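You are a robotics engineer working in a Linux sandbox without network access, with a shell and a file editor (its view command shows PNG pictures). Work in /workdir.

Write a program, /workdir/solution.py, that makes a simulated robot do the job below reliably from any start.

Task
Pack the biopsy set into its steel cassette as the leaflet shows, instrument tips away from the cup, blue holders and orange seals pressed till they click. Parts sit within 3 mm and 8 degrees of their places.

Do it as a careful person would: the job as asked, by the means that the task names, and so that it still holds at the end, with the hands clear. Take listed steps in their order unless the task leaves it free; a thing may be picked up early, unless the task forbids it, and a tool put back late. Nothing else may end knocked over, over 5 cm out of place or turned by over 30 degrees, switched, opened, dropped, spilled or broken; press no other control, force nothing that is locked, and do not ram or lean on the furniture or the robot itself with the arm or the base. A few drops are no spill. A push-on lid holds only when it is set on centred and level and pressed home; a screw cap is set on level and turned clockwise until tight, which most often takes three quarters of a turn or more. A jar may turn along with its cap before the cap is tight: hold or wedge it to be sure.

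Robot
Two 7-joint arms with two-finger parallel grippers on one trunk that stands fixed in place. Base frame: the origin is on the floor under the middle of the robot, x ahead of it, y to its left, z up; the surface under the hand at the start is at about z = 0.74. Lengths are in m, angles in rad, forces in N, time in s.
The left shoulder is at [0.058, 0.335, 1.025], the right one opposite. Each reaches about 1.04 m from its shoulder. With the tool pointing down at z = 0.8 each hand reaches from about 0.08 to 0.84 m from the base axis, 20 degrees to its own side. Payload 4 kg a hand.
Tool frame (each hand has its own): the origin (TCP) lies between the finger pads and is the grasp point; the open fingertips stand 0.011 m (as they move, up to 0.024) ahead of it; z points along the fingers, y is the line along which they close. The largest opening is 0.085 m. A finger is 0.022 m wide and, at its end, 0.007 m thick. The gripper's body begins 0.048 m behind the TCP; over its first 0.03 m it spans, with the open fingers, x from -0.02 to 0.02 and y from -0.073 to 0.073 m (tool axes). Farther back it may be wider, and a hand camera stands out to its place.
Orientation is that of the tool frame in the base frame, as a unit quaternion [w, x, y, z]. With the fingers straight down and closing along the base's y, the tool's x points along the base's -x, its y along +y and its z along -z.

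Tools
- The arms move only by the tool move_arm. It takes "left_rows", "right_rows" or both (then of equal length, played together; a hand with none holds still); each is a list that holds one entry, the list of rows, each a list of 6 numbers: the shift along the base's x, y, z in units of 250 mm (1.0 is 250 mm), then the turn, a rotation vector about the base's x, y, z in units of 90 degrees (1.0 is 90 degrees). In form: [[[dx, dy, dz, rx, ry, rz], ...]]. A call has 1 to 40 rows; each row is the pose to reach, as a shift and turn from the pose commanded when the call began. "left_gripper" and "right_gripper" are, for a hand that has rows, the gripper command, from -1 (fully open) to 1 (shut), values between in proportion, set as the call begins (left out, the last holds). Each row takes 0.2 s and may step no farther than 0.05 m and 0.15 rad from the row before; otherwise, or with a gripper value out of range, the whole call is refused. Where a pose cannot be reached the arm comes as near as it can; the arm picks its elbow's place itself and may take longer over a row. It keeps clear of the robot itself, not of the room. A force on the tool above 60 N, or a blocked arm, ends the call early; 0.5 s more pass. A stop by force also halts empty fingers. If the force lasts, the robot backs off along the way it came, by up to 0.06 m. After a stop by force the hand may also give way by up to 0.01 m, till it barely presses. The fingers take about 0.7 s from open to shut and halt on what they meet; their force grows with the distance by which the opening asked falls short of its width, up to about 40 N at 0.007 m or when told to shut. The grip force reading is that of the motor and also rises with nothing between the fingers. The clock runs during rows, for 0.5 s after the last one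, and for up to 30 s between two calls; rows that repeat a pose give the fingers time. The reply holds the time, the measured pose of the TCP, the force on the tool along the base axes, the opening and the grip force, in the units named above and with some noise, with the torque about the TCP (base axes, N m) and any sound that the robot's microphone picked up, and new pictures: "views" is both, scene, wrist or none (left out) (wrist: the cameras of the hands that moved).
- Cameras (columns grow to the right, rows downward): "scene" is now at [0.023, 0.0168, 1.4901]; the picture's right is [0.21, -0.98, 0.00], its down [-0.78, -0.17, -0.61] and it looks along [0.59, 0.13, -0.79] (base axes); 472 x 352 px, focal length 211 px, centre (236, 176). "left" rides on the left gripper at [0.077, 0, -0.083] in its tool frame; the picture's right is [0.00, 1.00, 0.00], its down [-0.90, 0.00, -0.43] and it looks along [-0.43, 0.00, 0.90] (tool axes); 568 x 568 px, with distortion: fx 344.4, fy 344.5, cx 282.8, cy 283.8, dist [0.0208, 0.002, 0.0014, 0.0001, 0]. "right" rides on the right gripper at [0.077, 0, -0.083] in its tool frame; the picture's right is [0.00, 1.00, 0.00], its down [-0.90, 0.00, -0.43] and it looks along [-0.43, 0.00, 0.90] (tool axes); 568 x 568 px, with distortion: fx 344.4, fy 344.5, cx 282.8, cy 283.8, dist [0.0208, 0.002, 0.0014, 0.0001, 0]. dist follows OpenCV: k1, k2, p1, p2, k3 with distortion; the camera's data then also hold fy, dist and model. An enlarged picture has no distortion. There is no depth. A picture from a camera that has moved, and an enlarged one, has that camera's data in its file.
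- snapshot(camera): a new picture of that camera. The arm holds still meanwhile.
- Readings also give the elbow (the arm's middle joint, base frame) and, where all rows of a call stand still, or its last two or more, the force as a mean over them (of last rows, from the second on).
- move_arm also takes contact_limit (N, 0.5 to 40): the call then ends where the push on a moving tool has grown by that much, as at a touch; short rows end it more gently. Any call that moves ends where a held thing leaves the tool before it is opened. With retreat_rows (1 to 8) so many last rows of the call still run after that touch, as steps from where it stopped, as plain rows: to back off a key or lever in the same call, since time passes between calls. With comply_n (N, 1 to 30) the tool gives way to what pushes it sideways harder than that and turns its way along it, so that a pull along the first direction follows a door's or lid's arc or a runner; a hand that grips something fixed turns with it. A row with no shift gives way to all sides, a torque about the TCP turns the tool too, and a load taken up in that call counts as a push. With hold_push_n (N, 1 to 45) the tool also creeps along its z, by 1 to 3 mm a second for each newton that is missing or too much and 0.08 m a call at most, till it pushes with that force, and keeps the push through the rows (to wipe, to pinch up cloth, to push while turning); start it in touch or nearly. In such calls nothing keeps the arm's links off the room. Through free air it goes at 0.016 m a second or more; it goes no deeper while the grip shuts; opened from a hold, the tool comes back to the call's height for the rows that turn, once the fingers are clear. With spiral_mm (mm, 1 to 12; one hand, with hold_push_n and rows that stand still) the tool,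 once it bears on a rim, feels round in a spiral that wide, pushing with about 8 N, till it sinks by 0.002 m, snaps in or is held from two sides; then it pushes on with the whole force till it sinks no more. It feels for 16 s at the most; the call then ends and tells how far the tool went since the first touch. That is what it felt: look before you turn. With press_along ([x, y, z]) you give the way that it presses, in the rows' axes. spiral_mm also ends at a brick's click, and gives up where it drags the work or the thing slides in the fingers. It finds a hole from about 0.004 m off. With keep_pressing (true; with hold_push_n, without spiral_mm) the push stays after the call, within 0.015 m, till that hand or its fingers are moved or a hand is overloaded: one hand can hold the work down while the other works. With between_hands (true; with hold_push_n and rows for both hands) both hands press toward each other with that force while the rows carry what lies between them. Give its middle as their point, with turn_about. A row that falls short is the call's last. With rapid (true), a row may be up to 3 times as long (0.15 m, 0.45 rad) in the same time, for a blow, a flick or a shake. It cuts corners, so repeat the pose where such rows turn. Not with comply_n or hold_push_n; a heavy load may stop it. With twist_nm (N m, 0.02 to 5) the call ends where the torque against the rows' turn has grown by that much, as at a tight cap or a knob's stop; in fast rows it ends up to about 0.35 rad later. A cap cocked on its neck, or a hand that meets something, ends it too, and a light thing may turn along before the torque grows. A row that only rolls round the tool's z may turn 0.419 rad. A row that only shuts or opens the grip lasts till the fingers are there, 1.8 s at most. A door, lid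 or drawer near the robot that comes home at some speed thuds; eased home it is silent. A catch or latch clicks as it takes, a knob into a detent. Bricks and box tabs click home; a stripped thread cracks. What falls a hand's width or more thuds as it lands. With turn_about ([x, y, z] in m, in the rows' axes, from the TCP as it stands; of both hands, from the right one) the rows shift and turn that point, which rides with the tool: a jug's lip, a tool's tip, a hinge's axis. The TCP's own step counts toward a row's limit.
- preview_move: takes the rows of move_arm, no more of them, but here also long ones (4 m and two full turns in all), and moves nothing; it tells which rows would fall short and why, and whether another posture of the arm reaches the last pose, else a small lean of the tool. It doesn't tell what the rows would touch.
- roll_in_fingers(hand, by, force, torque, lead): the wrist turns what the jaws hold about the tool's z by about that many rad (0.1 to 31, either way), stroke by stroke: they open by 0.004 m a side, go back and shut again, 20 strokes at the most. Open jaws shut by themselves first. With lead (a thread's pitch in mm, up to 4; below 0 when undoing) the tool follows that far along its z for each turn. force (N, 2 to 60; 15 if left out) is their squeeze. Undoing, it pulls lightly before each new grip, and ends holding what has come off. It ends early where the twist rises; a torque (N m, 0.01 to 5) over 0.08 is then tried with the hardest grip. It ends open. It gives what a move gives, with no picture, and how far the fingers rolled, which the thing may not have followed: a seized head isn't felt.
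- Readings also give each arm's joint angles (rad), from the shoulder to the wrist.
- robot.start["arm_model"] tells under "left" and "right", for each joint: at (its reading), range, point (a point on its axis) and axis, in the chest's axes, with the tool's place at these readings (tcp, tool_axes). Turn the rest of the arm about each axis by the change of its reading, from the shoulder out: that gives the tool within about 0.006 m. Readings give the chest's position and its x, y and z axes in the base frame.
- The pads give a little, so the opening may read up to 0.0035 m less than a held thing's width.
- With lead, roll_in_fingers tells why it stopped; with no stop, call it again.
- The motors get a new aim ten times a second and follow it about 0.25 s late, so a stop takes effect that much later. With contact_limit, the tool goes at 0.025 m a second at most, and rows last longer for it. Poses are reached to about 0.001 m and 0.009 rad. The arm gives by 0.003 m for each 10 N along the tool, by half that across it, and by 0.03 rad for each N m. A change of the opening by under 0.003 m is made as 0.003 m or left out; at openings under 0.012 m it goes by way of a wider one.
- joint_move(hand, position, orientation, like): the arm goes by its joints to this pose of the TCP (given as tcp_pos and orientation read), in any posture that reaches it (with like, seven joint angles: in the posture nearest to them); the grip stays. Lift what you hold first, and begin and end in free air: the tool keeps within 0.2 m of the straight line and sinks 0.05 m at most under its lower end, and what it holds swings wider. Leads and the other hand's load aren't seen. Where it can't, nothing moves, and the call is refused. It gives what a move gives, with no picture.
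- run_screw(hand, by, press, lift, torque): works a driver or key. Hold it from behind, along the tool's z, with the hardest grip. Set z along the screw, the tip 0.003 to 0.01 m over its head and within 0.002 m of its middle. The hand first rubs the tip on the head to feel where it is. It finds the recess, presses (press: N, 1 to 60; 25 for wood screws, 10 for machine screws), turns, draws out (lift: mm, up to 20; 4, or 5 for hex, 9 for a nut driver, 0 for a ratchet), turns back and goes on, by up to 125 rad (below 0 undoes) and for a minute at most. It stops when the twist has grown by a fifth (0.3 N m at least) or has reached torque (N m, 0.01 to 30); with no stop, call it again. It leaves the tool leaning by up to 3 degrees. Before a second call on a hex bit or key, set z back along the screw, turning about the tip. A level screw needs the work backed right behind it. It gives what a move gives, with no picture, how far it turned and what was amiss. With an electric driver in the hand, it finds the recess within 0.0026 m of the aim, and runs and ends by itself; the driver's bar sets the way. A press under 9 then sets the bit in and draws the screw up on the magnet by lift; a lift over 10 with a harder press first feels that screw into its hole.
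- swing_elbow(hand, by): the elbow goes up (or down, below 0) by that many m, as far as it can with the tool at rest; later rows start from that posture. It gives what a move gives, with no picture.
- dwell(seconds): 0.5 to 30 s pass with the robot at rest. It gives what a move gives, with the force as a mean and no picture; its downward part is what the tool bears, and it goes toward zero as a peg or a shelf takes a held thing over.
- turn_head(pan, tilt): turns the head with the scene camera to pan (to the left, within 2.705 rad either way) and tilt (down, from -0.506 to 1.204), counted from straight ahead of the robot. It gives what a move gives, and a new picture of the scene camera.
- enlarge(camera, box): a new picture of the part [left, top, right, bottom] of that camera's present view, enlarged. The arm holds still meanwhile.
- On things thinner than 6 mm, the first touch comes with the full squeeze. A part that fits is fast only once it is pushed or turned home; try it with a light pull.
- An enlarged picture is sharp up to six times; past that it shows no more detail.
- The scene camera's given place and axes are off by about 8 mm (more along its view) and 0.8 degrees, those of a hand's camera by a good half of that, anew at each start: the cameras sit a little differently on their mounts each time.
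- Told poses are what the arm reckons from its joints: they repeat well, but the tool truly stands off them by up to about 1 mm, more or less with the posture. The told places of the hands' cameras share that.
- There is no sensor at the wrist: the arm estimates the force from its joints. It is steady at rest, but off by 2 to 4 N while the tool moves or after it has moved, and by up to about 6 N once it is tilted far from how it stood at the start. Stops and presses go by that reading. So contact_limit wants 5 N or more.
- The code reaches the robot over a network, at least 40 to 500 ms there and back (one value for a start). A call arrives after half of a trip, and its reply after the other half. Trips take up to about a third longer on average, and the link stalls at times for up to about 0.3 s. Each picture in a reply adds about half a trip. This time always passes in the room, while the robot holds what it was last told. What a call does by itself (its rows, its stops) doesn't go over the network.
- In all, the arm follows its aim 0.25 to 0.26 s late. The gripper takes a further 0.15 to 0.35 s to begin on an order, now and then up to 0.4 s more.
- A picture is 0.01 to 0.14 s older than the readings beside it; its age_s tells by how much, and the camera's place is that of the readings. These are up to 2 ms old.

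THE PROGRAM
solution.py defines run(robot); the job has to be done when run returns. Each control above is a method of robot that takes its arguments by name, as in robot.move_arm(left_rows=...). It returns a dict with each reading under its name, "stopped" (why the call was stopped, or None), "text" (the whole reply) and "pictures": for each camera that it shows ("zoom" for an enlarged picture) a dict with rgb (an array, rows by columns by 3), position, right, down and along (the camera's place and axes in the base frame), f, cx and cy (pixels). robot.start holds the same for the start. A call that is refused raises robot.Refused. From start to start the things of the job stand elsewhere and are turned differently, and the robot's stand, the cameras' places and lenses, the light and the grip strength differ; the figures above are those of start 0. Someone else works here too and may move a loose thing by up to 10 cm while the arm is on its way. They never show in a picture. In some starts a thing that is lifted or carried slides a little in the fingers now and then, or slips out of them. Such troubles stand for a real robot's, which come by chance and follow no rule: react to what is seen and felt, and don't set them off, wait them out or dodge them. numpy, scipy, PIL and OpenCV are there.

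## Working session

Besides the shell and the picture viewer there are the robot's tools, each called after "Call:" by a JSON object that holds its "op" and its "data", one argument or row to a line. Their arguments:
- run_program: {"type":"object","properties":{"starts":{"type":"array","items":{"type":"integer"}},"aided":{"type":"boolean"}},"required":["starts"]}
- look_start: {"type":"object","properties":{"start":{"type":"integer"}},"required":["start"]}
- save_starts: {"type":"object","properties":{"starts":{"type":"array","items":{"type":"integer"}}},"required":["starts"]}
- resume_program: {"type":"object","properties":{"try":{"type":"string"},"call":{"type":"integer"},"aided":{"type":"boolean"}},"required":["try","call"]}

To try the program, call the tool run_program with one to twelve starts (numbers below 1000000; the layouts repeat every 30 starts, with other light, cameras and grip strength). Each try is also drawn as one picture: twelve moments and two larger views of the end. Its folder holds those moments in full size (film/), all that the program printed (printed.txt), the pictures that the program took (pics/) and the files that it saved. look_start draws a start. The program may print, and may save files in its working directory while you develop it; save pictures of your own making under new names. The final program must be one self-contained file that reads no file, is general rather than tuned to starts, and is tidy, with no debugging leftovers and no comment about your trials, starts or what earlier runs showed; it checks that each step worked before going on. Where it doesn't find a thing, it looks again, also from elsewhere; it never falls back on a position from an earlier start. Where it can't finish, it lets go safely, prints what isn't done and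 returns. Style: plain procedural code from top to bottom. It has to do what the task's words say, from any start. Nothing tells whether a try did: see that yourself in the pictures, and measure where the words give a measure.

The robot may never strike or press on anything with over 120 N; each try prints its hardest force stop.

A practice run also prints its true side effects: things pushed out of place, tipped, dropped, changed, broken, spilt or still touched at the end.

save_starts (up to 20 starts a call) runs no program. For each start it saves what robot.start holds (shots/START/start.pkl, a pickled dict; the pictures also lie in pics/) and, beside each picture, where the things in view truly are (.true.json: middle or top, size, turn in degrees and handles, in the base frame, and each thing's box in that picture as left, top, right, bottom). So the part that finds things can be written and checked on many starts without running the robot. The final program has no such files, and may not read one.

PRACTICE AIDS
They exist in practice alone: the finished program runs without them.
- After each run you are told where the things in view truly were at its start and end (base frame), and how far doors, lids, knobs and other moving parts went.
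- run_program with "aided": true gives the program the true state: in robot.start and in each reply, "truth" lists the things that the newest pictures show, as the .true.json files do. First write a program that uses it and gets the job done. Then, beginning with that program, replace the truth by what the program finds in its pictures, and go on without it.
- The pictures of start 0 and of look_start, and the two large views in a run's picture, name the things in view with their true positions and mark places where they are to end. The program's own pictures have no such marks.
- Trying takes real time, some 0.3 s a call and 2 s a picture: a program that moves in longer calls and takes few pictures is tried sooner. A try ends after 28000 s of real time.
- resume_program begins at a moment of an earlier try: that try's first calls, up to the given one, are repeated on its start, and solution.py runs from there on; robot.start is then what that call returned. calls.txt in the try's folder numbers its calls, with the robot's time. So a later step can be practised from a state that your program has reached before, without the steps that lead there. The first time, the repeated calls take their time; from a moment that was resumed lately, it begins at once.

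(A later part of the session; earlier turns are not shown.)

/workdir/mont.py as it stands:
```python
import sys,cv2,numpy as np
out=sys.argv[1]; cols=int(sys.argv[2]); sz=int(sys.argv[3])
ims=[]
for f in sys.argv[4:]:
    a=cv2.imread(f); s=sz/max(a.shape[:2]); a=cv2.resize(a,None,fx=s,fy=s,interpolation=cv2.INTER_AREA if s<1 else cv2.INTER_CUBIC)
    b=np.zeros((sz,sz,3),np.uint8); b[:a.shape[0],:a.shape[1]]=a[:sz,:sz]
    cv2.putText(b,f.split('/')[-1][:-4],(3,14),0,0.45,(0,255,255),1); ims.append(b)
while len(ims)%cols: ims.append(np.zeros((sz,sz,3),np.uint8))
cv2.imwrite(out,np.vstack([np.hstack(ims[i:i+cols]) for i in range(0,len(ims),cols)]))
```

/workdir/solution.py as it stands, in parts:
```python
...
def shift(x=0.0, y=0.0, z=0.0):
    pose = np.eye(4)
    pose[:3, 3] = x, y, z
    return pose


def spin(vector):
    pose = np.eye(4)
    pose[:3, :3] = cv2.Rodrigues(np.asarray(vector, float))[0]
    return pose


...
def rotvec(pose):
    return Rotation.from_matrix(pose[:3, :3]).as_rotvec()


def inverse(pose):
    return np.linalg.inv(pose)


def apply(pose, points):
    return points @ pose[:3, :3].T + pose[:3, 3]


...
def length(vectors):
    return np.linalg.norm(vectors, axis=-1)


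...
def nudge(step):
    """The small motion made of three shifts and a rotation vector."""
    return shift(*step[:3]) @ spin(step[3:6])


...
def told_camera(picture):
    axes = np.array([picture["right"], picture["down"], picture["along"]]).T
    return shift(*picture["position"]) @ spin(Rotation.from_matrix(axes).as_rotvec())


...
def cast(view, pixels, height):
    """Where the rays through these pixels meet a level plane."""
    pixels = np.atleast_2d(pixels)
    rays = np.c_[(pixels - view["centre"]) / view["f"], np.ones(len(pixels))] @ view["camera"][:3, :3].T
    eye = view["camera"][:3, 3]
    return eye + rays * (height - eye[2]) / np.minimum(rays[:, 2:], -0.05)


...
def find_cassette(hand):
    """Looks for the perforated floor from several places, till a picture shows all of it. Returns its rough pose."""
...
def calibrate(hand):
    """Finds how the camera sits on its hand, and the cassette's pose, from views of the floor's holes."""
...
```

View /workdir/runs/056_start524/film.png

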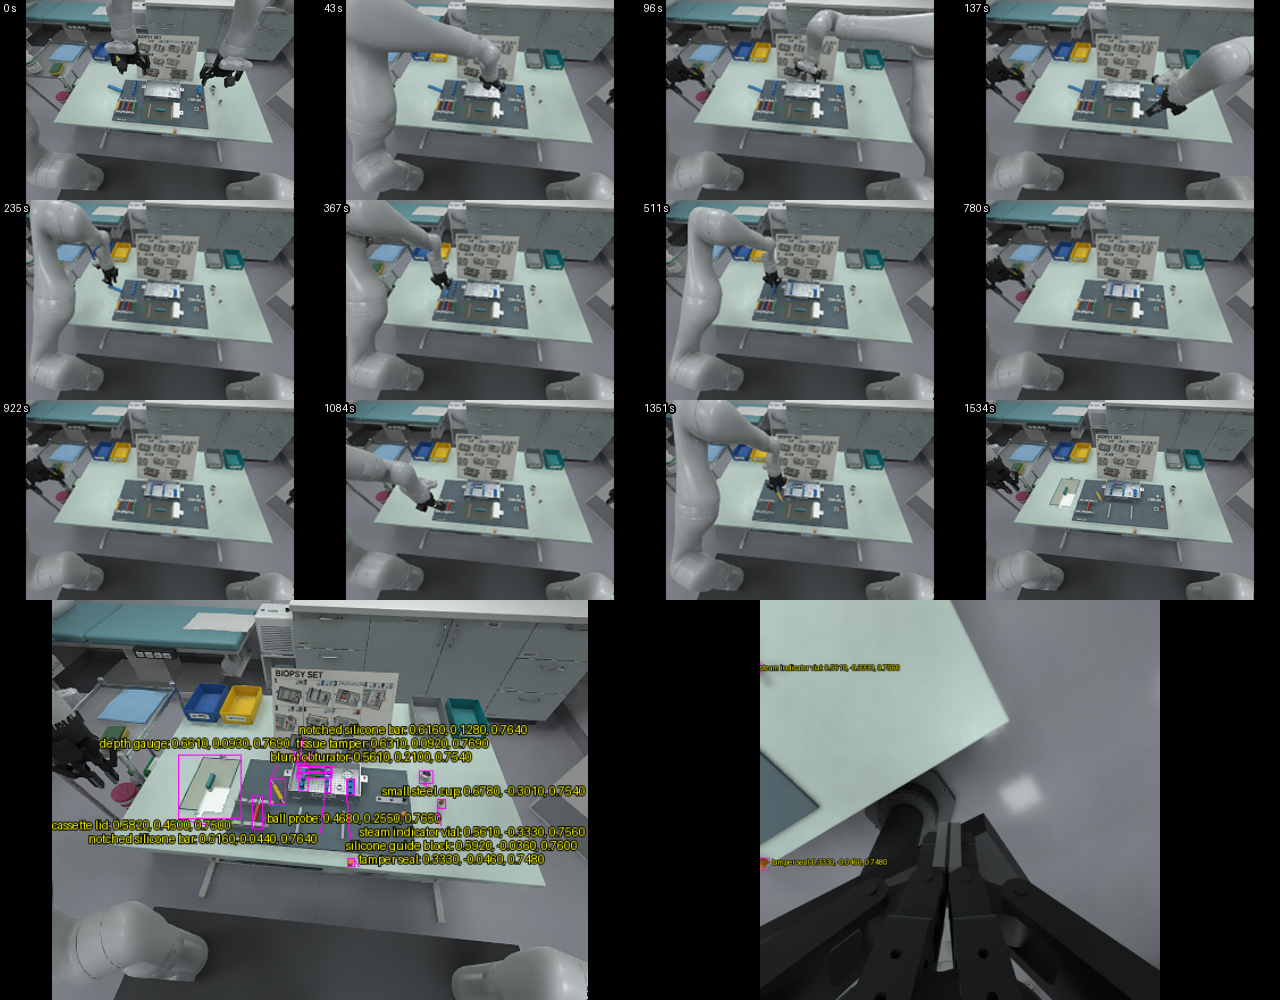

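```bash
cd /workdir; ls runs/056_start524/pics/*.png | sed 's/.*\///; s/_zoom.png//' | tr '\n' ' '; sed -n '/^def turning_grips/,/^def insert/p' solution.py
```

```text
000_left.png 000_right.png 000_scene.png 008 012 016 019 023 027 030 034 038 042 046 049 053 058 062 066 070 073 077 081 085 088 092 095 099 103 106 110 119 121 135 138 142 156 160 163 174 185 189 192 201 214 217 221 231 236 249 252 255 264 267 270 281 283 295 298 301 311 313 326 329 346 349 352 362 365 368 380 383 387 396 398 407 410 415 418 422 432 435 438 441 446 449 452 455 459 463 466 469 472 475 478 482 485 489 492 495 498 503 506 509 512 515 518 521 526 529 532 535 539 542 547 557 559 567 570 574 578 582 592 595 600 609 612 615 624 627 631 643 646 650 661 665 668 679 682 685 696 699 703 714 717 720 731 734 738 746 749 752 755 758 772 775 779 def turning_grips(frame, width, radius, bottom, top, rim):
    """Grips from all round a section; the steep ones clear the seat's rim, the others the ground when it lies."""
    grips = []
    for lean in both_ways(ROUND_LEANS):
        x = -np.sign(lean) * max(corner_drop(90 - lean) + 1.5 - radius, -4)
        if abs(lean) <= 32:
            x, z = 0, max(bottom, rim + 2 + corner_drop(lean))
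        elif abs(lean) <= 52:
            z = max(bottom, 2 + corner_drop(lean))
        else:
            z = min((bottom + top) / 2, top - 2 - corner_drop(lean) if abs(lean) >= 128 else top)
        grips.append(grip(frame, width, lean, x, z, awkward(lean)))
    return grips


def round_grips(radius, bottom, top, rim):
    """The same for a round part; hard by something, it can also be taken off centre, shallow or by its two ends."""
    off_centre = [grip(UPRIGHT, 2 * radius, lean, x, top - 7, 2.5 + abs(lean) / 30)
                  for x in (-7, 7) for lean in both_ways((0, 15, 30))]
    shallow = [grip(UPRIGHT, 2 * radius, lean, 0, z, LAST_RESORT)
               for z in (top - 18, top - 7, top + 4) for lean in both_ways((80, 90, 100))]
    ends = [grip(seat(0, 0, top / 2, ON_SIDE), top, 0, x, z, cost) for x in (-6, 0, 6)
            for z, cost in ((-3.5, 1.5), (0, 3))]
    return turning_grips(UPRIGHT, 2 * radius, radius, bottom, top, rim) + off_centre + shallow + ends


ACROSS = turn(Z, 90)
GRIPS = {
    "block": flat_grips(UPRIGHT, 24, 8, 6, (0, 25)) + turning_grips(ACROSS, 72, 12, 6, 15, 6),
    "bar": flat_grips(UPRIGHT, 12, 11, 7.5, (0, 30, 55)) + [
        grip(seat(x, 0, 11.5, turn(X, side)) @ turn(Z, way), width, lean, 0, corner_drop(lean) - 4.8, abs(lean) / 60,
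             gives=x > 0 and lean * (way - 90) >= 0)
        for x in (45, 0) for side, width in ((-90, 23), (90, 23), (180, 12))
        for way in (0, 180) for lean in both_ways(FLAT_LEANS)],
    "instrument": [grip(LYING @ turn(Z, way), width, lean, x, corner_drop(lean) / 2 - 3.5, awkward(lean) + abs(x) / 12)
                   for x, width in ((0, 14), (-20, 14), (20, 14), (-44, 6), (44, 6)) for way in (0, 180)
                   for lean in both_ways(FLAT_LEANS if width > 6 else (0, 8))],
    "bush": round_grips(6.5, 17, 29, 11),
    "vial": round_grips(8, 21, 32, 10),
    "cup": round_grips(18, 12, 28, 7),
    "seal": round_grips(9, 5.5, 17, 1.5),
    "lid": flat_grips(UPRIGHT, 14, 8, 4.5) + flat_grips(ACROSS, 60, 8, 4.5),
}
OPEN_TO_TAKE, OPEN_TO_LEAVE, DETOUR = 8 * MM, 4 * MM, 3.0
MEETINGS = [shift(0.5, 0, 0.88) @ turn(Z, yaw) @ turn(X, roll)
            for yaw in range(0, 360, 30) for roll in both_ways((30, 45, 60, 135))]


def symmetries(name):
    return np.array([turn(Z, angle) for angle in range(0, 360, 180 if KIND[name] in ("block", "bar", "lid") else 15)])


def free_places(name, solids):
    """Poses on free, even ground in which a part can be set down to be gripped anew."""
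    halo = np.array([turn(Z, angle)[:3, 0] * 0.018 for angle in range(0, 360, 45)])
    offsets = sorted(itertools.product(np.arange(-2, 3) * 0.02, repeat=2), key=length)
    places = []
    for x, y in ((-0.12, -0.21), (0.08, -0.21), (0.08, 0.21), (-0.05, -0.36), (0.05, 0.36)):
        for rest, period in RESTS[KIND[name]][:2]:
            for yaw, (dx, dy) in itertools.product(range(0, period, 45), offsets):
                if places and places[-1][0] == (x, y, period, yaw):
                    continue
                pose = stood(name, turn(Z, yaw) @ rest, apply(state["board"], np.array([x + dx, y + dy, 0])))
                points = (apply(pose, SHAPES[name]["edges"][::9, 0])[:, None] + halo).reshape(-1, 3)
                ground = [ground_at(points[i]) for i in (*points.argmin(axis=0), *points.argmax(axis=0))]
                points[:, 2] = ground[0] + 2 * MM
                if np.ptp(ground) == 0 and gaps(points, solids).min() > MM:
                    places.append(((x, y, period, yaw), pose))
    return [pose for _, pose in places]


def crowding(tool, width, solids):
    """A cost for how near the gripper comes to things; inf where it would run into one."""
    gap = gaps(apply(tool, gripper_points(width)), solids) / MM
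    return np.inf if gap.min() < -1.2 else np.sum(2 * np.maximum(1 - gap / 4, 0) ** 2 + 10 * np.maximum(0.2 - gap, 0))


def opening_for(tool, width, solids):
    """The crowding of a grip and how far the fingers open for it: in a tight spot they open less."""
    if crowding(tool, width, solids) == np.inf:
        return np.inf, width
    return min((crowding(tool, width + spare, solids) + risk, width + spare)
               for spare, risk in ((OPEN_TO_TAKE, 0), (OPEN_TO_LEAVE, 7)))


def hands_clash(giver, giver_width, taker, taker_width):
    giving = apply(giver, gripper_points(giver_width + OPEN_TO_TAKE))
    taking = apply(taker, gripper_points(taker_width + OPEN_TO_TAKE))
    return cKDTree(giving).query(taking, distance_upper_bound=0.012)[0].min() < np.inf


def plan(name, goal, part=None, holder=None):
    """The cheapest way to bring a resting or held part to its goal; with no goal, to any free place.

    It may lead over free places and, for a bar, from hand to hand. Returns its stops in order, each as
    (what to do, hand, number of the grip, pose of the part), or none if there is no way. The first is
    a "pinch" instead of a "pick" where the fingers will get only a slight hold.
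    """
    grips, turns, solids = GRIPS[KIND[name]], symmetries(name), obstacles(surroundings(but=part))
    nodes = [("seat", goal)] if goal is not None else []
    if not holder:
        nodes.append(("start", part["pose"]))
        pivot = middle_of(name, part["pose"]) + 4.5 * MM * Z * (abs(part["pose"][2, 2]) < 0.7)
        for tilt in (-12, 12) if KIND[name] in ("block", "bar") else ():
            nodes.append(("askew", placed_at(part["pose"], pivot) @ turn(X, tilt) @ shift(*-SHAPES[name]["middle"])))
    nodes += [("place", pose) for pose in free_places(name, solids)]
    nodes += [("meeting", pose) for pose in MEETINGS * (name == "bar")]
    roles, poses = np.array([role for role, _ in nodes]), np.array([pose for _, pose in nodes])
    gives, meeting = np.array([g["gives"] for g in grips]), roles == "meeting"

    # The tables run over node, hand, grip and symmetry.
    tools = poses[:, None, None] @ turns[None, None] @ np.array([g["pose"] for g in grips])[None, :, None]
    cost = np.stack([postures(hand, tools.reshape(-1, 4, 4))[1].reshape(tools.shape[:3]) for hand in HANDS], axis=1)
    cost += np.array([g["cost"] for g in grips])[:, None] + LAST_RESORT * (roles == "askew")[:, None, None, None]
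    for doubted, hand, number in state["doubts"]:
        if doubted == name:
            cost[:, HANDS.index(hand), number] += 1
    lowest = (tools[..., 2, :3] @ SHAPES["palm"]["corners"].T).min(axis=-1) + tools[..., 2, 3]
    cost += np.where((lowest < state["board"][2, 3] + 10 * MM) | (tools[..., 2, 2] > -0.3), np.inf, 0)[:, None]
    for h, hand in enumerate(HANDS):
        cost[meeting, h] += np.where(-tools[meeting][..., 1, 2] * SIDE[hand] > 0.3, 0, np.inf)
    cost[np.ix_(meeting, [0, 1], gives, [1])] = np.inf
    cannot_put = np.where(np.isin(roles, ("start", "askew"))[:, None] | np.outer(meeting, ~gives), np.inf, 0)[:, None]
    cannot_take = np.where((roles == "seat")[:, None] | np.outer(meeting, gives), np.inf, 0)[:, None]
    ends, checked = roles == ("place" if goal is None else "seat"), set()

    while True:
        put, take = cost.min(axis=3) + cannot_put, cost.min(axis=3) + cannot_take
        carry = np.full(put.shape[1:], np.inf)
        for _ in range(5):
            leave = (take + carry).min(axis=2)
            onward = DETOUR + np.where(meeting[:, None], leave[:, ::-1], leave.min(axis=1, keepdims=True))
            onward[ends] = 0
            carry = (put + onward[:, :, None]).min(axis=0)
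        route = []
        if holder:
            h, g = HANDS.index(holder), state["held"][holder]["grip"]
            total = carry[h, g]
        else:
            totals = np.where(np.isin(roles, ("start", "askew"))[:, None, None], take + carry, np.inf)
            n, h, g = np.unravel_index(totals.argmin(), totals.shape)
            firm = roles[n] == "start" and grips[g]["cost"] < LAST_RESORT
            total, route = totals.min(), [("pick" if firm else "pinch", n, h, g)]
        if total == np.inf:
            return []
        while True:
            n = (put[:, h, g] + onward[:, h]).argmin()
            route.append((roles[n], n, h, g))
            if ends[n]:
                break
            options = take[n] + carry + np.where(meeting[n] & (np.arange(2) == h), np.inf, 0)[:, None]
            h, g = np.unravel_index(options.argmin(), options.shape)
            route.append(("take", n, h, g))
        stops, settled = [], True
        for i, (action, n, h, g) in enumerate(route):
            s = cost[n, h, g].argmin()
            stops.append((action, HANDS[h], g, poses[n] @ turns[s]))
            if (n, g, s) not in checked:
                checked.add((n, g, s))
                tool, width, settled = tools[n, g, s], grips[g]["width"], False
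                cost[n, :, g, s] += (crowding(tool, width + OPEN_TO_LEAVE / 2, solids) if action == "seat"
                                     else opening_for(tool, width, solids)[0])
            if action == "take" and meeting[n]:
                giving = grips[route[i - 1][3]]
                if hands_clash(poses[n] @ giving["pose"], giving["width"], tools[n, g, s], grips[g]["width"]):
                    cost[meeting, :, g, s], settled = np.inf, False
        if settled:
            return stops


# ---------------------------------------------------------------- handling parts

def line_up(hand, target):
    """Goes to a pose and trims the aim until the readings agree with it."""
    aim = target
    for _ in range(4):
        if not move(hand, aim, rest=2) or length((target - tool_pose(hand))[:3, 3]) > 6 * MM:
            back_off(hand, 0.025)
            raise Trouble("something is in the way")
        miss, tilt = (target - tool_pose(hand))[:3, 3], rotvec(target @ inverse(tool_pose(hand)))
        if length(miss[:2]) < 0.35 * MM and abs(miss[2]) < 1.2 * MM and length(tilt) < 0.006:
            return
        aim = placed_at(spin(0.6 * tilt) @ aim, aim[:3, 3] + 0.6 * miss)


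def way_in(tool):
    """The steepest way down that keeps to the plane between the fingers."""
    return unit(tool[2, 1] * tool[:3, 1] - Z)


def advance(hand, point, way=-Z, touch=6):
    """Feels its way along a direction to the level of a point. Returns how far short of it the tool stays."""
    def short():
        return (point - tool_pose(hand)[:3, 3]) @ way

    move(hand, shift(*way * short()) @ state["aim"][hand], step=3 * MM, rest=1, contact_limit=touch)
    return short()


def back_off(hand, distance, way=-Z):
    """Takes the load off the arm where it stands, so that the fingers drag nothing aside, and withdraws."""
    here = tool_pose(hand)
    move(hand, here, here, shift(*-way * distance) @ here, step=0.012)
    if distance > 0.02:
        state["aim"][hand] = tool_pose(hand)


def last_look(hand, name, pose, slack, axes=np.eye(4)):
    """Fits a part once more, as the hand that is about to take it sees it."""
    view = photo(hand, middle_of(name, pose), max(0.6 * SHAPES[name]["size"], 0.035))
    seen, quality = refine_closely([view], name, pose, slack, axes=axes, screens=screens())
    match = colour_match(view, name, seen)
    if quality < 0.25 or match < 0.1:
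        raise Trouble("it is no longer there")
    return seen


def close_on(hand, name, pose, number, way):
    """Brings the open fingers round a part, shuts them and notes how it lies in them."""
    chosen = GRIPS[KIND[name]][number]
    tool = pose @ chosen["pose"]
    line_up(hand, shift(*-way * 0.022) @ tool)
    short = advance(hand, tool[:3, 3], way)
    if short > 2.5 * MM:  # The force reading drifts, so a first touch may be a false one.
        short = advance(hand, tool[:3, 3], way)
    if short < 2.5 * MM:
        if short > 0.8 * MM:
            back_off(hand, 0.5 * MM, way)
        before, width_before = tool_pose(hand), opening(hand)
        move(hand, width=0)
        if -5 * MM < opening(hand) - chosen["width"] < 1.5 * MM:
            off = inverse(before) @ tool
            in_hand = shift(off[0, 3], 0, off[2, 3]) @ spin(Y * rotvec(off)[1]) @ inverse(chosen["pose"])
            state["held"][hand] = {"name": name, "pose": in_hand, "grip": number, "width": chosen["width"]}
            return
        move(hand, width=width_before)
    back_off(hand, 0.045, way)
    raise Trouble("the fingers missed it")


def pick(hand, part, pose, number):
    """Picks a resting part up; pose is the part's as the grip was planned for it."""
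    name, chosen = part["name"], GRIPS[KIND[part["name"]]][number]
    park(other(hand))
    state["doubts"].append((name, hand, number))
    tool = pose @ chosen["pose"]
    way, width = way_in(tool), opening_for(tool, chosen["width"], obstacles(surroundings(but=part)))[1]
    travel(hand, shift(*-way * 0.045) @ tool, width=width)
    seen = last_look(hand, name, part["pose"], (1.5, 1.5, 0.3, 0.3, 0.3, 1.5))
    close_on(hand, name, seen @ inverse(part["pose"]) @ pose, number, way)
    state["doubts"].pop()
    forget(part)
    gripped, unloaded = state["aim"][hand], force(hand)
    move(hand, shift(z=0.03) @ gripped, step=0.01)
    if (unloaded - force(hand))[2] > 13:
        move(hand, gripped, step=0.005)
        let_go(hand, way)
        refute(part)
        raise Trouble("what the fingers took is not loose")


def sight_held(hand):
    """Measures how a part lies in the fingers now. One that has slid far is better gripped anew."""
    held = state["held"][hand]
    name = held["name"]
    view = photo(hand, middle_of(name, held_pose(hand)), max(0.6 * SHAPES[name]["size"], 0.028))
    fits = [refine_closely([view], name, view["tool"] @ shift(z=slide * MM) @ held["pose"], (1, 0.5, 2, 0.7, 3, 0.7),
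                           axes=view["tool"]) for slide in (0, 4, 8, 12)]
    pose, quality = fits[0]
    if quality < 0.8 * max(0.4, *(fit[1] for fit in fits)) and len(state["doubts"]) < 2:
        state["doubts"].append((name, hand, held["grip"]))
        raise Trouble("it has slid in the fingers")
    if quality > 0.25:
        held["pose"] = inverse(view["tool"]) @ pose


def let_go(hand, way):
    held = state["held"].pop(hand, {"width": opening(hand)})
    move(hand, width=held["width"] + OPEN_TO_LEAVE)
    if state["reply"][hand + "_grasp_force"] > 10:
        move(hand, width=opening(hand) + OPEN_TO_LEAVE)
    back_off(hand, 0.045, way)


def hand_over(giver, pose, number, taken_as):
    """Holds a part out in a pose and takes it with the other hand."""
    taker, name = other(giver), state["held"][giver]["name"]
    chosen = GRIPS[KIND[name]][number]
    park(taker)
    travel(giver, pose @ inverse(state["held"][giver]["pose"]))
    sight_held(giver)
    tool = held_pose(giver) @ inverse(pose) @ taken_as @ chosen["pose"]
    way = tool[:3, 2]
    travel(taker, shift(*-way * 0.05) @ tool, width=chosen["width"] + OPEN_TO_TAKE)
    seen = last_look(taker, name, tool @ inverse(chosen["pose"]), (1.2, 1.2, 1.2, 0.7, 0.7, 0.7))
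    close_on(taker, name, seen, number, way)
    let_go(giver, tool_pose(giver)[:3, 2])
    park(giver)


def set_down(hand, pose):
    """Sets the held part on a free place."""
    name, tool = state["held"][hand]["name"], pose @ inverse(state["held"][hand]["pose"])
    travel(hand, shift(z=0.04) @ tool)
    line_up(hand, shift(z=0.03) @ tool)
    advance(hand, tool[:3, 3] - 2 * MM * Z)
    back_off(hand, 0.3 * MM)
    state["loose"].append({"name": name, "pose": held_pose(hand), "quality": 0.9})
    let_go(hand, way_in(tool))


def tips_at(hand, point, lean):
    """The tool pose that brings the lower edge of the shut, leaning fingertips to a point."""
    return placed_at(outward(hand, point, lean), point) @ shift(11 * MM, 0, -fingertip(0))


def draw_in(part):
    """Hooks one end of a bar that lies across at the edge of reach and draws it nearer; tells whether it could."""
    middle, along = middle_of(part["name"], part["pose"]), part["pose"][:3, 0]
    hand, solids = nearer_hand(middle), obstacles(surroundings(but=part))
    inward, across = shoulder(hand) - middle, unit(np.cross(along, Z))
    if part["name"] != "bar" or abs(inward @ across) < 0.62:
        return False
    way, options = across * np.sign(inward @ across), []
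    for end, lean in itertools.product((-0.05, -0.03, 0.03, 0.05), (12, 20, 28, 36, 44)):
        hook = middle + end * along - 3 * MM * Z
        path = [shift(*travelled * way) @ tips_at(hand, hook, lean) for travelled in np.arange(-0.04, 0.07, 0.02)]
        room = max(crowding(tool, 0, solids) for tool in path) + crowding(path[0], 0, obstacles(surroundings()))
        leverage = 2 * abs(end) + end * along @ unit(inward)
        options.append((strain(hand, path[0]) + room + lean / 15 - 60 * leverage, path))
    cost, path = min(options, key=lambda option: option[0])
    if cost == np.inf:
        return False
    park(other(hand))
    travel(hand, shift(z=0.035) @ path[0], width=0)
    line_up(hand, shift(z=0.025) @ path[0])
    if advance(hand, path[0][:3, 3]) < 2.5 * MM:
        advance(hand, path[4][:3, 3], way, touch=12)
    move(hand, shift(*-0.01 * way) @ state["aim"][hand])
    back_off(hand, 0.045)
    part["pose"], part["leeway"] = shift(*0.02 * way) @ part["pose"], 0.05
    return True


# ---------------------------------------------------------------- packing

# How far aside (mm), how high (mm) and how tilted (degrees) a part is seen in its seat.
SEATED, PASSABLE, STARTED = (2.2, 2.2, 5), (2.7, 2.5, 7), (5, 11, 14)


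def press(hand, point, unloaded, most):
    """Pushes down toward a point, harder step by step, until a click, its level or a force (N) is reached.

    The loaded arm gives way outward, so the aim goes inward as it goes deeper.
    """
    aim, heard = state["aim"][hand], state["clicks"]
    inward, lag = unit((shoulder(hand) - point) * [1, 1, 0]), min((tool_pose(hand) - aim)[2, 3], 3 * MM)
    for _ in range(10):
        load, miss = force(hand) - unloaded, point - tool_pose(hand)[:3, 3]
        if state["clicks"] > heard or load[2] > most or miss[2] > 0:
            break
        aim = shift(*(0.4 * miss + 0.1 * MM * load)[:2], -4 * MM) @ aim
        deeper = (tool_pose(hand) - aim)[2, 3] - lag - 1.5 * MM
        if not move(hand, shift(*0.32 * deeper * inward) @ aim, step=2.2 * MM, rest=1):
            break


def press_on_top(hand, part, goal, hardest):
    """Presses a part with the edge of the shut fingertips, which also draws its top toward its place.

    Tells by the click or by the height whether it is home.
    """
    name = part["name"]
    top = np.array([12.5 * MM * (name == "block"), 0, SHAPES[name]["corners"][:, 2].max()])
    wanted, seen = apply(goal, top), apply(part["pose"], top)
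    tools = {lean: tips_at(hand, wanted, lean) for lean in (10, 18, 26, 34)}
    tool = tools[min(tools, key=lambda lean: strain(hand, tools[lean]) + lean / 20)]
    travel(hand, shift(*(seen - wanted)[:2], 0.025) @ tool, width=0)
    line_up(hand, shift(*(seen - wanted)[:2], 0.014) @ tool)
    unloaded, heard = force(hand), state["clicks"]

    def is_home(allowance):
        return state["clicks"] > heard if name in CLICKING else -2.5 * MM < (tool_pose(hand) - tool)[2, 3] < allowance

    advance(hand, tool[:3, 3] - 4 * MM * Z)
    if state["clicks"] == heard:
        press(hand, tool[:3, 3] - 3 * MM * Z, unloaded, 22)
    load, lag = (force(hand) - unloaded)[2], (state["aim"][hand] - tool_pose(hand))[:3, 3]
    if load > 18 and not is_home(0.7 * MM):
        move(hand, shift(*lag * (hardest / load - 1)) @ state["aim"][hand], step=4 * MM, rest=3)
    home = is_home(2 * MM)
    back_off(hand, 0.04)
    return home


def feel_for_seat(hand, tool, depth, lowest, allowance):
    """Lowers the held part onto its seat, each time a little farther aside, till it sinks in. Returns that spot."""
    line_up(hand, shift(z=depth + 3 * MM) @ tool)
    above, heard = state["aim"][hand], state["clicks"]
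    for hop in range(22):
        aside = shift(*turn(Z, 137.5 * hop)[:3, 1] * 0.42 * MM * np.sqrt(max(hop - 1, 0)))
        lift = [aside @ above] * 3 * (hop > 0)
        move(hand, *lift, shift(z=lowest - depth - 3 * MM) @ aside @ above, step=3 * MM, rest=1)
        miss, tilt = (aside @ tool - tool_pose(hand))[:3, 3], rotvec(tool @ inverse(tool_pose(hand)))
        if state["clicks"] > heard or -miss[2] < allowance:
            return (aside @ tool)[:2, 3]
        above = placed_at(spin(0.5 * tilt * Z) @ above, above[:3, 3] + 0.6 * miss * [1, 1, 0])
    back_off(hand, depth + 0.02)
    raise Trouble("it does not go in")


def insert(hand, seat_in_cassette):
```

```bash
cd /workdir && P=runs/056_start524/pics; python3 mont.py m.png 5 300 $(for n in 352 368 387 396 422 547 557 582 600 615 631 650 668 685 703 720 738 746 758 779; do echo $P/${n}_zoom.png; done)
```

```text
(no output)
```

View /workdir/m.png

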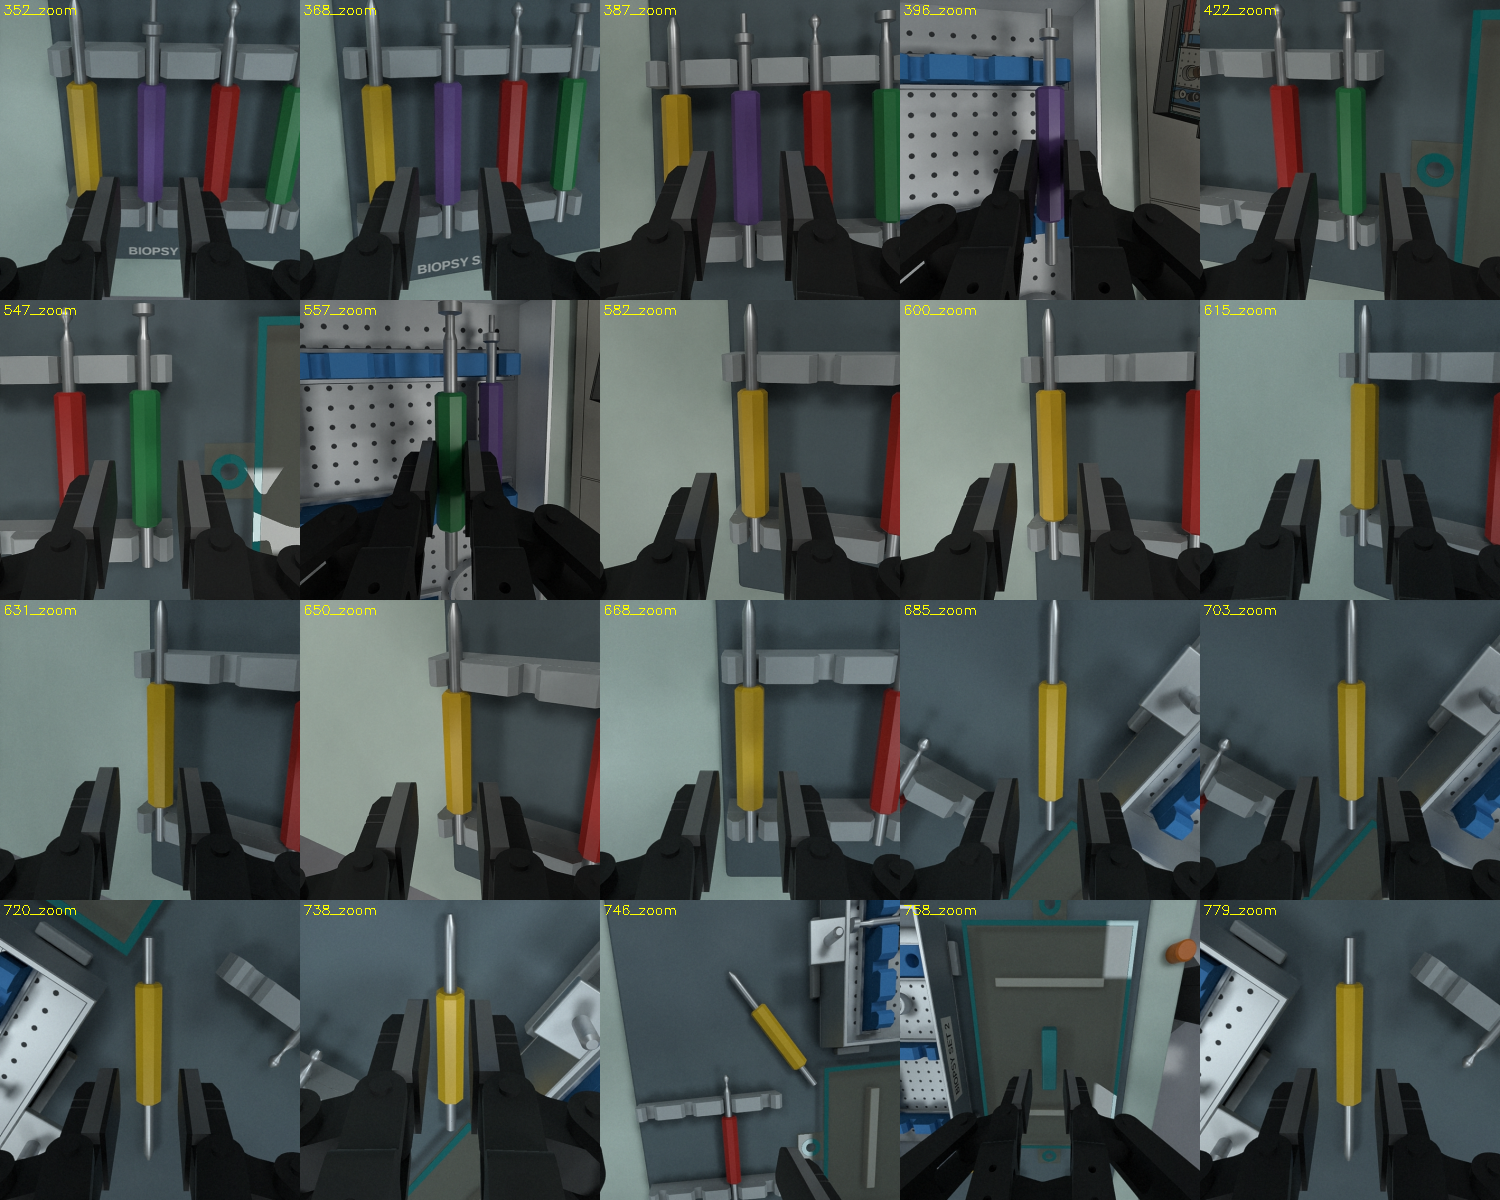

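```bash
cd /workdir && head -64 runs/056_start524/calls.txt | awk '{printf "%s:%s ", $1, substr($4,1,4)}'; echo; cat cal5.py | head -60; grep -n '#D$' src/d_cam.py | cut -c1-220; P=runs/056_start524/pics; python3 mont.py m.png 5 280 $(for n in 008 012 016 019 023 027 030 034 038 042; do echo $P/${n}_zoom.png; done)
```

```text
1:move 2:move 3:move 4:move 5:dwel 6:enla 7:move 8:dwel 9:enla 10:move 11:dwel 12:enla 13:move 14:dwel 15:enla 16:move 17:dwel 18:enla 19:move 20:dwel 21:enla 22:move 23:dwel 24:enla 25:move 26:dwel 27:enla 28:move 29:dwel 30:enla 31:move 32:dwel 33:enla 34:move 35:dwel 36:enla 37:move 38:dwel 39:enla 40:move 41:dwel 42:enla 43:move 44:move 45:dwel 46:enla 47:move 48:dwel 49:enla 50:move 51:dwel 52:enla 53:move 54:dwel 55:enla 56:move 57:dwel 58:enla 59:move 60:dwel 61:enla 62:move 63:dwel 64:enla 
from dev import *
import json
for s in (1,2,6,7,9):
  R='011_start%d'%s
  S=pickle.load(open('runs/%s/state.pkl'%R,'rb'))
  ns=[int(l.split()[-1]) for l,m in zip(*(lambda L:(L,L[1:]))(open('runs/%s/log.txt'%R).readlines())) if 'calib' in m]
  J=[json.load(open(f)) for f in sorted(glob.glob('runs/%s/pics/*zoom*.json'%R)) if 'true' not in f]
  floor=S['cassette'];out={}
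  for hand in HANDS:
    D=[]
    for n in ns:
        v=lv(R,n)
        if v['hand']==hand:
            if not D: M=inverse(v['tool'])@v['camera']
            v['told']=told_camera(J[n-1]); v['age']=J[n-1]['age_s']
            v['camera']=v['tool']@M; D.append((v,*match_holes(v,floor)))
    Mt=np.mean([inverse(v['tool'])@v['told'] for v,_,_ in D],0); Mt=placed_at(spin(rotvec(Mt)),Mt[:3,3])
    res=[]
    for k in (0,0.5,1):
      def cam(v):
        d=inverse(v['tool']@Mt)@v['told']; return v['tool']@Mt@nudge(k*np.r_[d[:3,3],rotvec(d)])
      C=[cam(v) for v,_,_ in D]
      def f(x):
        F=floor@shift(*x[6:9])@spin(Z*x[9])
        return np.concatenate([(project({**v,'camera':c@nudge(x)},apply(F,h))-p).ravel()*0.45 for c,(v,h,p) in zip(C,D)])
      r=least_squares(f,np.zeros(10),x_scale=0.001);res.append(np.sqrt((r.fun**2).mean()*2))
      if k==0: out[hand]=Mt@nudge(r.x)
    print(s,hand,np.array(res),[len(d[1]) for d in D],'age',[d[0]['age'] for d in D],'dev',np.array([np.degrees(length(rotvec(inverse(v['tool']@Mt)@v['told']))) for v,_,_ in D]))
  for f_ in glob.glob('runs/%s/v0*.pkl'%R):
    v=pickle.load(open(f_,'rb'))
    if v['n'] not in ns:
        v['camera']=v['tool']@out[v['hand']]; pickle.dump(v,open(f_,'wb'))
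  print('   dt',[l.split()[1] for l in open('runs/%s/calls.txt'%R)][3:9])
56:    state["truth"] = reply.get("truth")  #D
62:    state["shots"] = state.get("shots", 0) + 1  #D
63:    view["n"] = state["shots"]  #D
64:    pickle.dump({**view, "hand": hand, "rgb": picture["rgb"], "balance": state["balance"][hand], "time": state["reply"]["time"], "state": {k: state[k] for k in state if k not in ("robot", "reply", "lens")}}, open("v%0
65:    note("    photo", view["n"], hand)  #D
151:            note("floor", len(spots), np.round(np.ptp(bounds, axis=0)[:2] / np.median(abs(links)), 1).tolist(), brief(floor))  #D
190:            note("calib", len(match[0]), np.round(guess / MM, 1).tolist(), "rms", np.round(np.sqrt((misfit(guess)[:-10] ** 2).sum() / len(sights)), 3))  #D
197:    note("cassette", brief(state["cassette"]), "steel", steel, "skew", brief(state["skew"][hand]))  #D
219:        note("    cassette", len(holes), agreeing, np.round(x, 2).tolist())  #D
```

View /workdir/m.png

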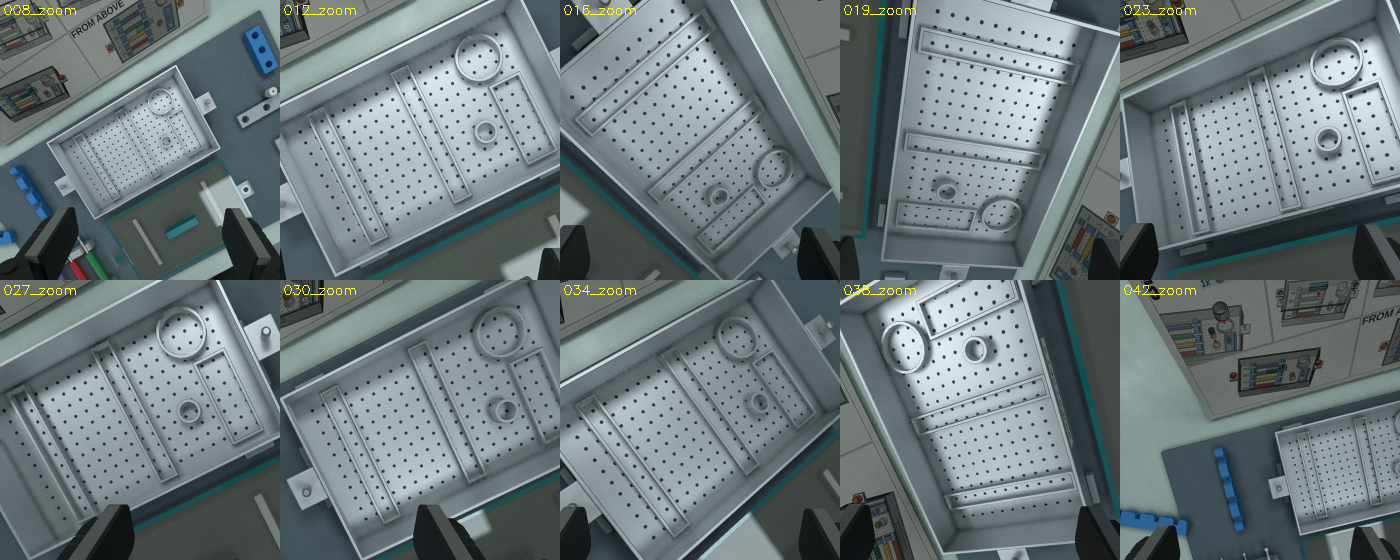

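```bash
cd /workdir && cat > cal6.py <<'EOF'
import sys,glob,json,importlib.util,numpy as np,cv2
from multiprocessing import Pool
def load(p):
    s=importlib.util.spec_from_file_location('S',p); m=importlib.util.module_from_spec(s); s.loader.exec_module(m); return m
S=load(sys.argv[1])
def one(d):
    fs=sorted(glob.glob(d+'/pics/*_zoom.json'),key=lambda f:int(f.split('/')[-1].split('_')[0]))
    it=iter(fs); out=[d[5:]]
    st=S.state; st.clear(); st['skew']={h:np.eye(4) for h in S.HANDS}; st['balance']={h:np.ones(3,np.float32) for h in S.HANDS}
    M=np.eye(4); M[:3,:3]=np.array([[0,1,0],[-.903,0,-.43],[-.43,0,.903]]).T; M[:3,3]=.077,0,-.083
    st['mount']={h:M for h in S.HANDS}
    def photo(hand,*a):
        f=next(it); j=json.load(open(f)); told=S.told_camera(j); rgb=cv2.imread(f[:-4]+'png')[...,::-1]
        return {'rgb':rgb*st['balance'][hand],'told':told,'camera':told@st['skew'][hand],'f':j['f'],'centre':np.array([j['cx'],j['cy']]),'tool':told@S.inverse(M),'width':.085}
    S.photo=photo; S.photo_from=photo; S.travel=lambda *a,**k:None
    ls=S.__dict__.setdefault('_ls',S.least_squares); res=[]
    def spy(*a,**k):
        r=ls(*a,**k); res.append(S.length(r.fun[:-10])); return r
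    S.least_squares=spy
    st['cassette']=S.find_cassette('left'); out.append(np.round(st['cassette'][:3,3]*1e3,1).tolist())
    for h in S.HANDS:
        res.clear()
        try: S.calibrate(h)
        except S.Trouble as e: out.append(str(e))
        out+=['\n   ',h,np.round(st['cassette'][:3,3]*1e3,1).tolist(),np.round(st['skew'][h][:3,3]*1e3,1).tolist(),np.round(np.degrees(S.rotvec(st['skew'][h])),2).tolist(),np.round(res,2).tolist()]
        [next(it) for _ in range(4)]
    return ' '.join(map(str,out)).replace(', ',',')
if __name__=='__main__':
    ds=sorted(sum([glob.glob('runs/'+p) for p in sys.argv[2:]],[]))
    with Pool(4) as p:
        for o in p.map(one,ds): print(o)
EOF
python3 cal6.py solution.py '056_start52*'
```

```text
056_start520 [721.7,-50.9,752.0] 
    left [714.9,-50.6,752.4] [-2.5,3.4,8.7] [-0.1,0.01,0.17] [0.08,0.12,0.17,0.22,0.39,0.4,0.46,0.53] 
    right [715.4,-50.5,752.2] [1.0,4.5,8.7] [0.28,-0.47,0.52] [0.07,0.09,0.12,0.23,0.33,0.4,0.51,0.56]
056_start522 [662.4,-101.9,752.0] 
    left [665.2,-100.3,752.2] [-7.4,3.1,-3.2] [0.02,-0.06,-0.19] [0.04,0.11,0.15,0.27,0.3,0.42,0.43,0.46] 
    right [665.2,-100.0,752.2] [-2.1,-2.2,3.0] [-0.18,-0.05,0.34] [0.05,0.07,0.11,0.28,0.31,0.4,0.58,0.6]
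056_start523 [722.9,-44.0,752.0] 
    left [715.1,-49.5,752.2] [1.2,3.5,2.5] [-0.35,0.39,-0.01] [0.06,0.11,0.15,0.19,0.31,0.41,0.52,0.6] 
    right [714.1,-49.6,752.6] [-2.8,4.3,3.1] [-0.34,-0.11,-0.21] [0.06,0.08,0.12,0.3,0.34,0.42,0.53,0.72]
056_start524 [614.7,54.9,752.0] 
    left [615.0,49.2,751.5] [2.2,1.3,-4.3] [0.21,-0.23,-0.39] [0.07,0.11,0.15,0.28,0.32,0.39,0.56,0.63] 
    right [613.8,49.5,758.8] [4.2,8.4,-8.3] [0.52,-0.17,0.49] [0.07,0.11,0.3,1.65,0.45,0.74,2.16,1.22]
056_start525 [664.1,7.4,752.0] 
    left [663.8,0.7,752.9] [-1.0,-0.1,8.9] [0.53,0.45,-0.83] [0.1,0.15,0.23,0.31,0.37,0.42,0.51,0.55] 
    right [664.6,-0.5,752.6] [-10.1,-3.3,10.4] [0.03,0.1,-0.08] [0.06,0.1,0.12,0.16,0.19,0.24,0.29,0.35]
```

```bash
cd /workdir && cat src_048/[a-s]_*.py src_048/z_run.py | grep -v '#D$' > /tmp/old048.py; python3 cal6.py /tmp/old048.py '056_start524'; cat > cal7.py <<'EOF'
import sys; sys.argv=[sys.argv[0],'solution.py']+sys.argv[1:]
from cal6 import *
rec=[]
mh=S.match_holes
def spy(view,floor):
    m=mh(view,floor); rec.append((view,floor,m)); return m
S.match_holes=spy
print(one('runs/'+sys.argv[2]))
ls=S._ls
for D in (rec[:8],rec[8:]):
  floor=rec[8][1]
  def errs(x,D):
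    F=floor@S.shift(*x[6:9])@S.spin(S.Z*x[9])
    return [S.cast({**v,'camera':v['told']@S.nudge(x)},m[1],F[2,3])-S.apply(F,m[0]) for v,_,m in D]
  for k in range(-1,len(D)):
    E=[d for i,d in enumerate(D) if i!=k]
    r=ls(lambda x:np.concatenate([e[:,:2].ravel()/np.sqrt(len(e))*1e3 for e in errs(x,E)]),np.zeros(10),x_scale=.003)
    print(k,np.round(r.x[:3]*1e3,1),np.round(np.degrees(r.x[3:6]),2),np.round(r.x[6:9]*1e3,1),np.round([np.sqrt((e**2).sum(1).mean())*1e3 for e in errs(r.x,D)],2))
  print([len(d[2][0]) for d in D], np.round([e.mean(0)[:2]*1e3 for e in errs(np.zeros(10),D)],1).tolist())
EOF
python3 cal7.py 056_start524
```

```text
056_start524 [614.7,54.9,752.0] 
    left [615.0,49.2,751.5] [2.2,1.3,-4.3] [0.21,-0.23,-0.39] [0.07,0.11,0.15,0.28,0.32,0.39,0.56,0.63] 
    right [615.4,50.5,754.0] [5.7,4.5,-3.8] [0.18,-0.39,0.45] [0.07,0.11,0.3,1.65,1.65,1.75,2.67,3.06]
056_start524 [614.7,54.9,752.0] 
    left [615.0,49.2,751.5] [2.2,1.3,-4.3] [0.21,-0.23,-0.39] [0.07,0.11,0.15,0.28,0.32,0.39,0.56,0.63] 
    right [613.8,49.5,758.8] [4.2,8.4,-8.3] [0.52,-0.17,0.49] [0.07,0.11,0.3,1.65,0.45,0.74,2.16,1.22]
-1 [ 2.2  1.2 -4.3] [ 0.18 -0.23 -0.4 ] [-0. -0.  0.] [0.15 0.2  0.19 0.34 0.13 0.13 0.32 0.23]
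0 [ 2.2  0.7 -4.3] [ 0.08 -0.23 -0.39] [ 0. -0.  0.] [0.27 0.2  0.19 0.34 0.15 0.17 0.28 0.2 ]
1 [ 2.4  1.2 -4.2] [ 0.17 -0.25 -0.4 ] [-0. -0. -0.] [0.14 0.29 0.21 0.31 0.13 0.12 0.34 0.2 ]
2 [ 2.2  1.3 -4.3] [ 0.21 -0.21 -0.4 ] [ 0.  -0.1  0.1] [0.12 0.22 0.34 0.34 0.13 0.13 0.32 0.16]
3 [ 2.3  1.8 -4.6] [ 0.28 -0.25 -0.4 ] [-0.1  0.1  0.4] [0.13 0.17 0.18 0.55 0.18 0.16 0.24 0.19]
4 [ 2.1  1.3 -4.2] [ 0.2  -0.2  -0.45] [ 0. -0. -0.] [0.16 0.19 0.18 0.37 0.27 0.12 0.29 0.19]
5 [ 2.3  1.2 -4.2] [ 0.19 -0.25 -0.35] [ 0. -0. -0.] [0.18 0.19 0.18 0.37 0.12 0.24 0.29 0.2 ]
6 [ 2.3  1.1 -4. ] [ 0.2  -0.24 -0.4 ] [ 0.1 -0.  -0.3] [0.09 0.25 0.19 0.27 0.12 0.11 0.46 0.25]
7 [ 2.   1.2 -4.4] [ 0.18 -0.2  -0.39] [-0.   0.1  0.1] [0.11 0.17 0.14 0.31 0.11 0.12 0.37 0.38]
[153, 140, 145, 151, 153, 147, 157, 154] [[-0.2, 0.8], [-0.6, 0.3], [-0.6, -0.4], [-0.1, 1.1], [-0.1, -1.1], [0.3, 2.6], [0.6, 0.7], [1.1, -0.2]]
-1 [ 5.1  4.7 -3.4] [ 0.24 -0.29  0.44] [0.4 1.3 2.1] [0.25 0.49 0.84 1.56 0.16 0.1  2.09 1.06]
0 [ 4.8  5.5 -3.3] [ 0.4  -0.22  0.45] [0.4 1.3 2.1] [0.47 0.49 0.79 1.54 0.16 0.17 2.13 1.01]
1 [ 5.6  4.5 -3.3] [ 0.21 -0.35  0.43] [0.4 1.2 2. ] [0.26 0.71 0.77 1.47 0.14 0.11 2.12 1.14]
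2 [ 5.6  4.1 -3.2] [ 0.09 -0.46  0.42] [0.1 1.6 1.9] [0.13 0.58 1.77 1.56 0.22 0.11 2.06 0.62]
3 [ 4.2  5.8 -3.2] [ 0.42 -0.13  0.48] [0.5 1.3 2.2] [0.25 0.23 0.83 1.92 0.44 0.37 1.89 1.13]
4 [ 5.   4.7 -3.3] [ 0.24 -0.24  0.37] [0.5 1.3 2. ] [0.26 0.46 0.85 1.61 0.33 0.13 2.04 1.08]
5 [ 5.   4.7 -3.5] [ 0.23 -0.25  0.44] [0.4 1.3 2.1] [0.28 0.48 0.83 1.55 0.17 0.16 2.1  1.05]
6 [ 4.5  4.6 -4.1] [ 0.2  -0.19  0.48] [0.1 1.1 2.5] [0.48 0.61 0.78 1.32 0.43 0.42 2.53 0.62]
7 [ 6.8  4.1 -3.2] [ 0.16 -0.53  0.41] [0.9 1.3 1.9] [0.23 0.73 0.49 1.62 0.36 0.29 1.79 1.98]
[151, 148, 153, 156, 152, 148, 148, 151] [[1.0, 6.0], [-3.7, 2.8], [-2.5, -2.3], [-1.7, 7.2], [0.4, 5.0], [1.0, 7.2], [3.3, 7.4], [4.7, 2.2]]
```

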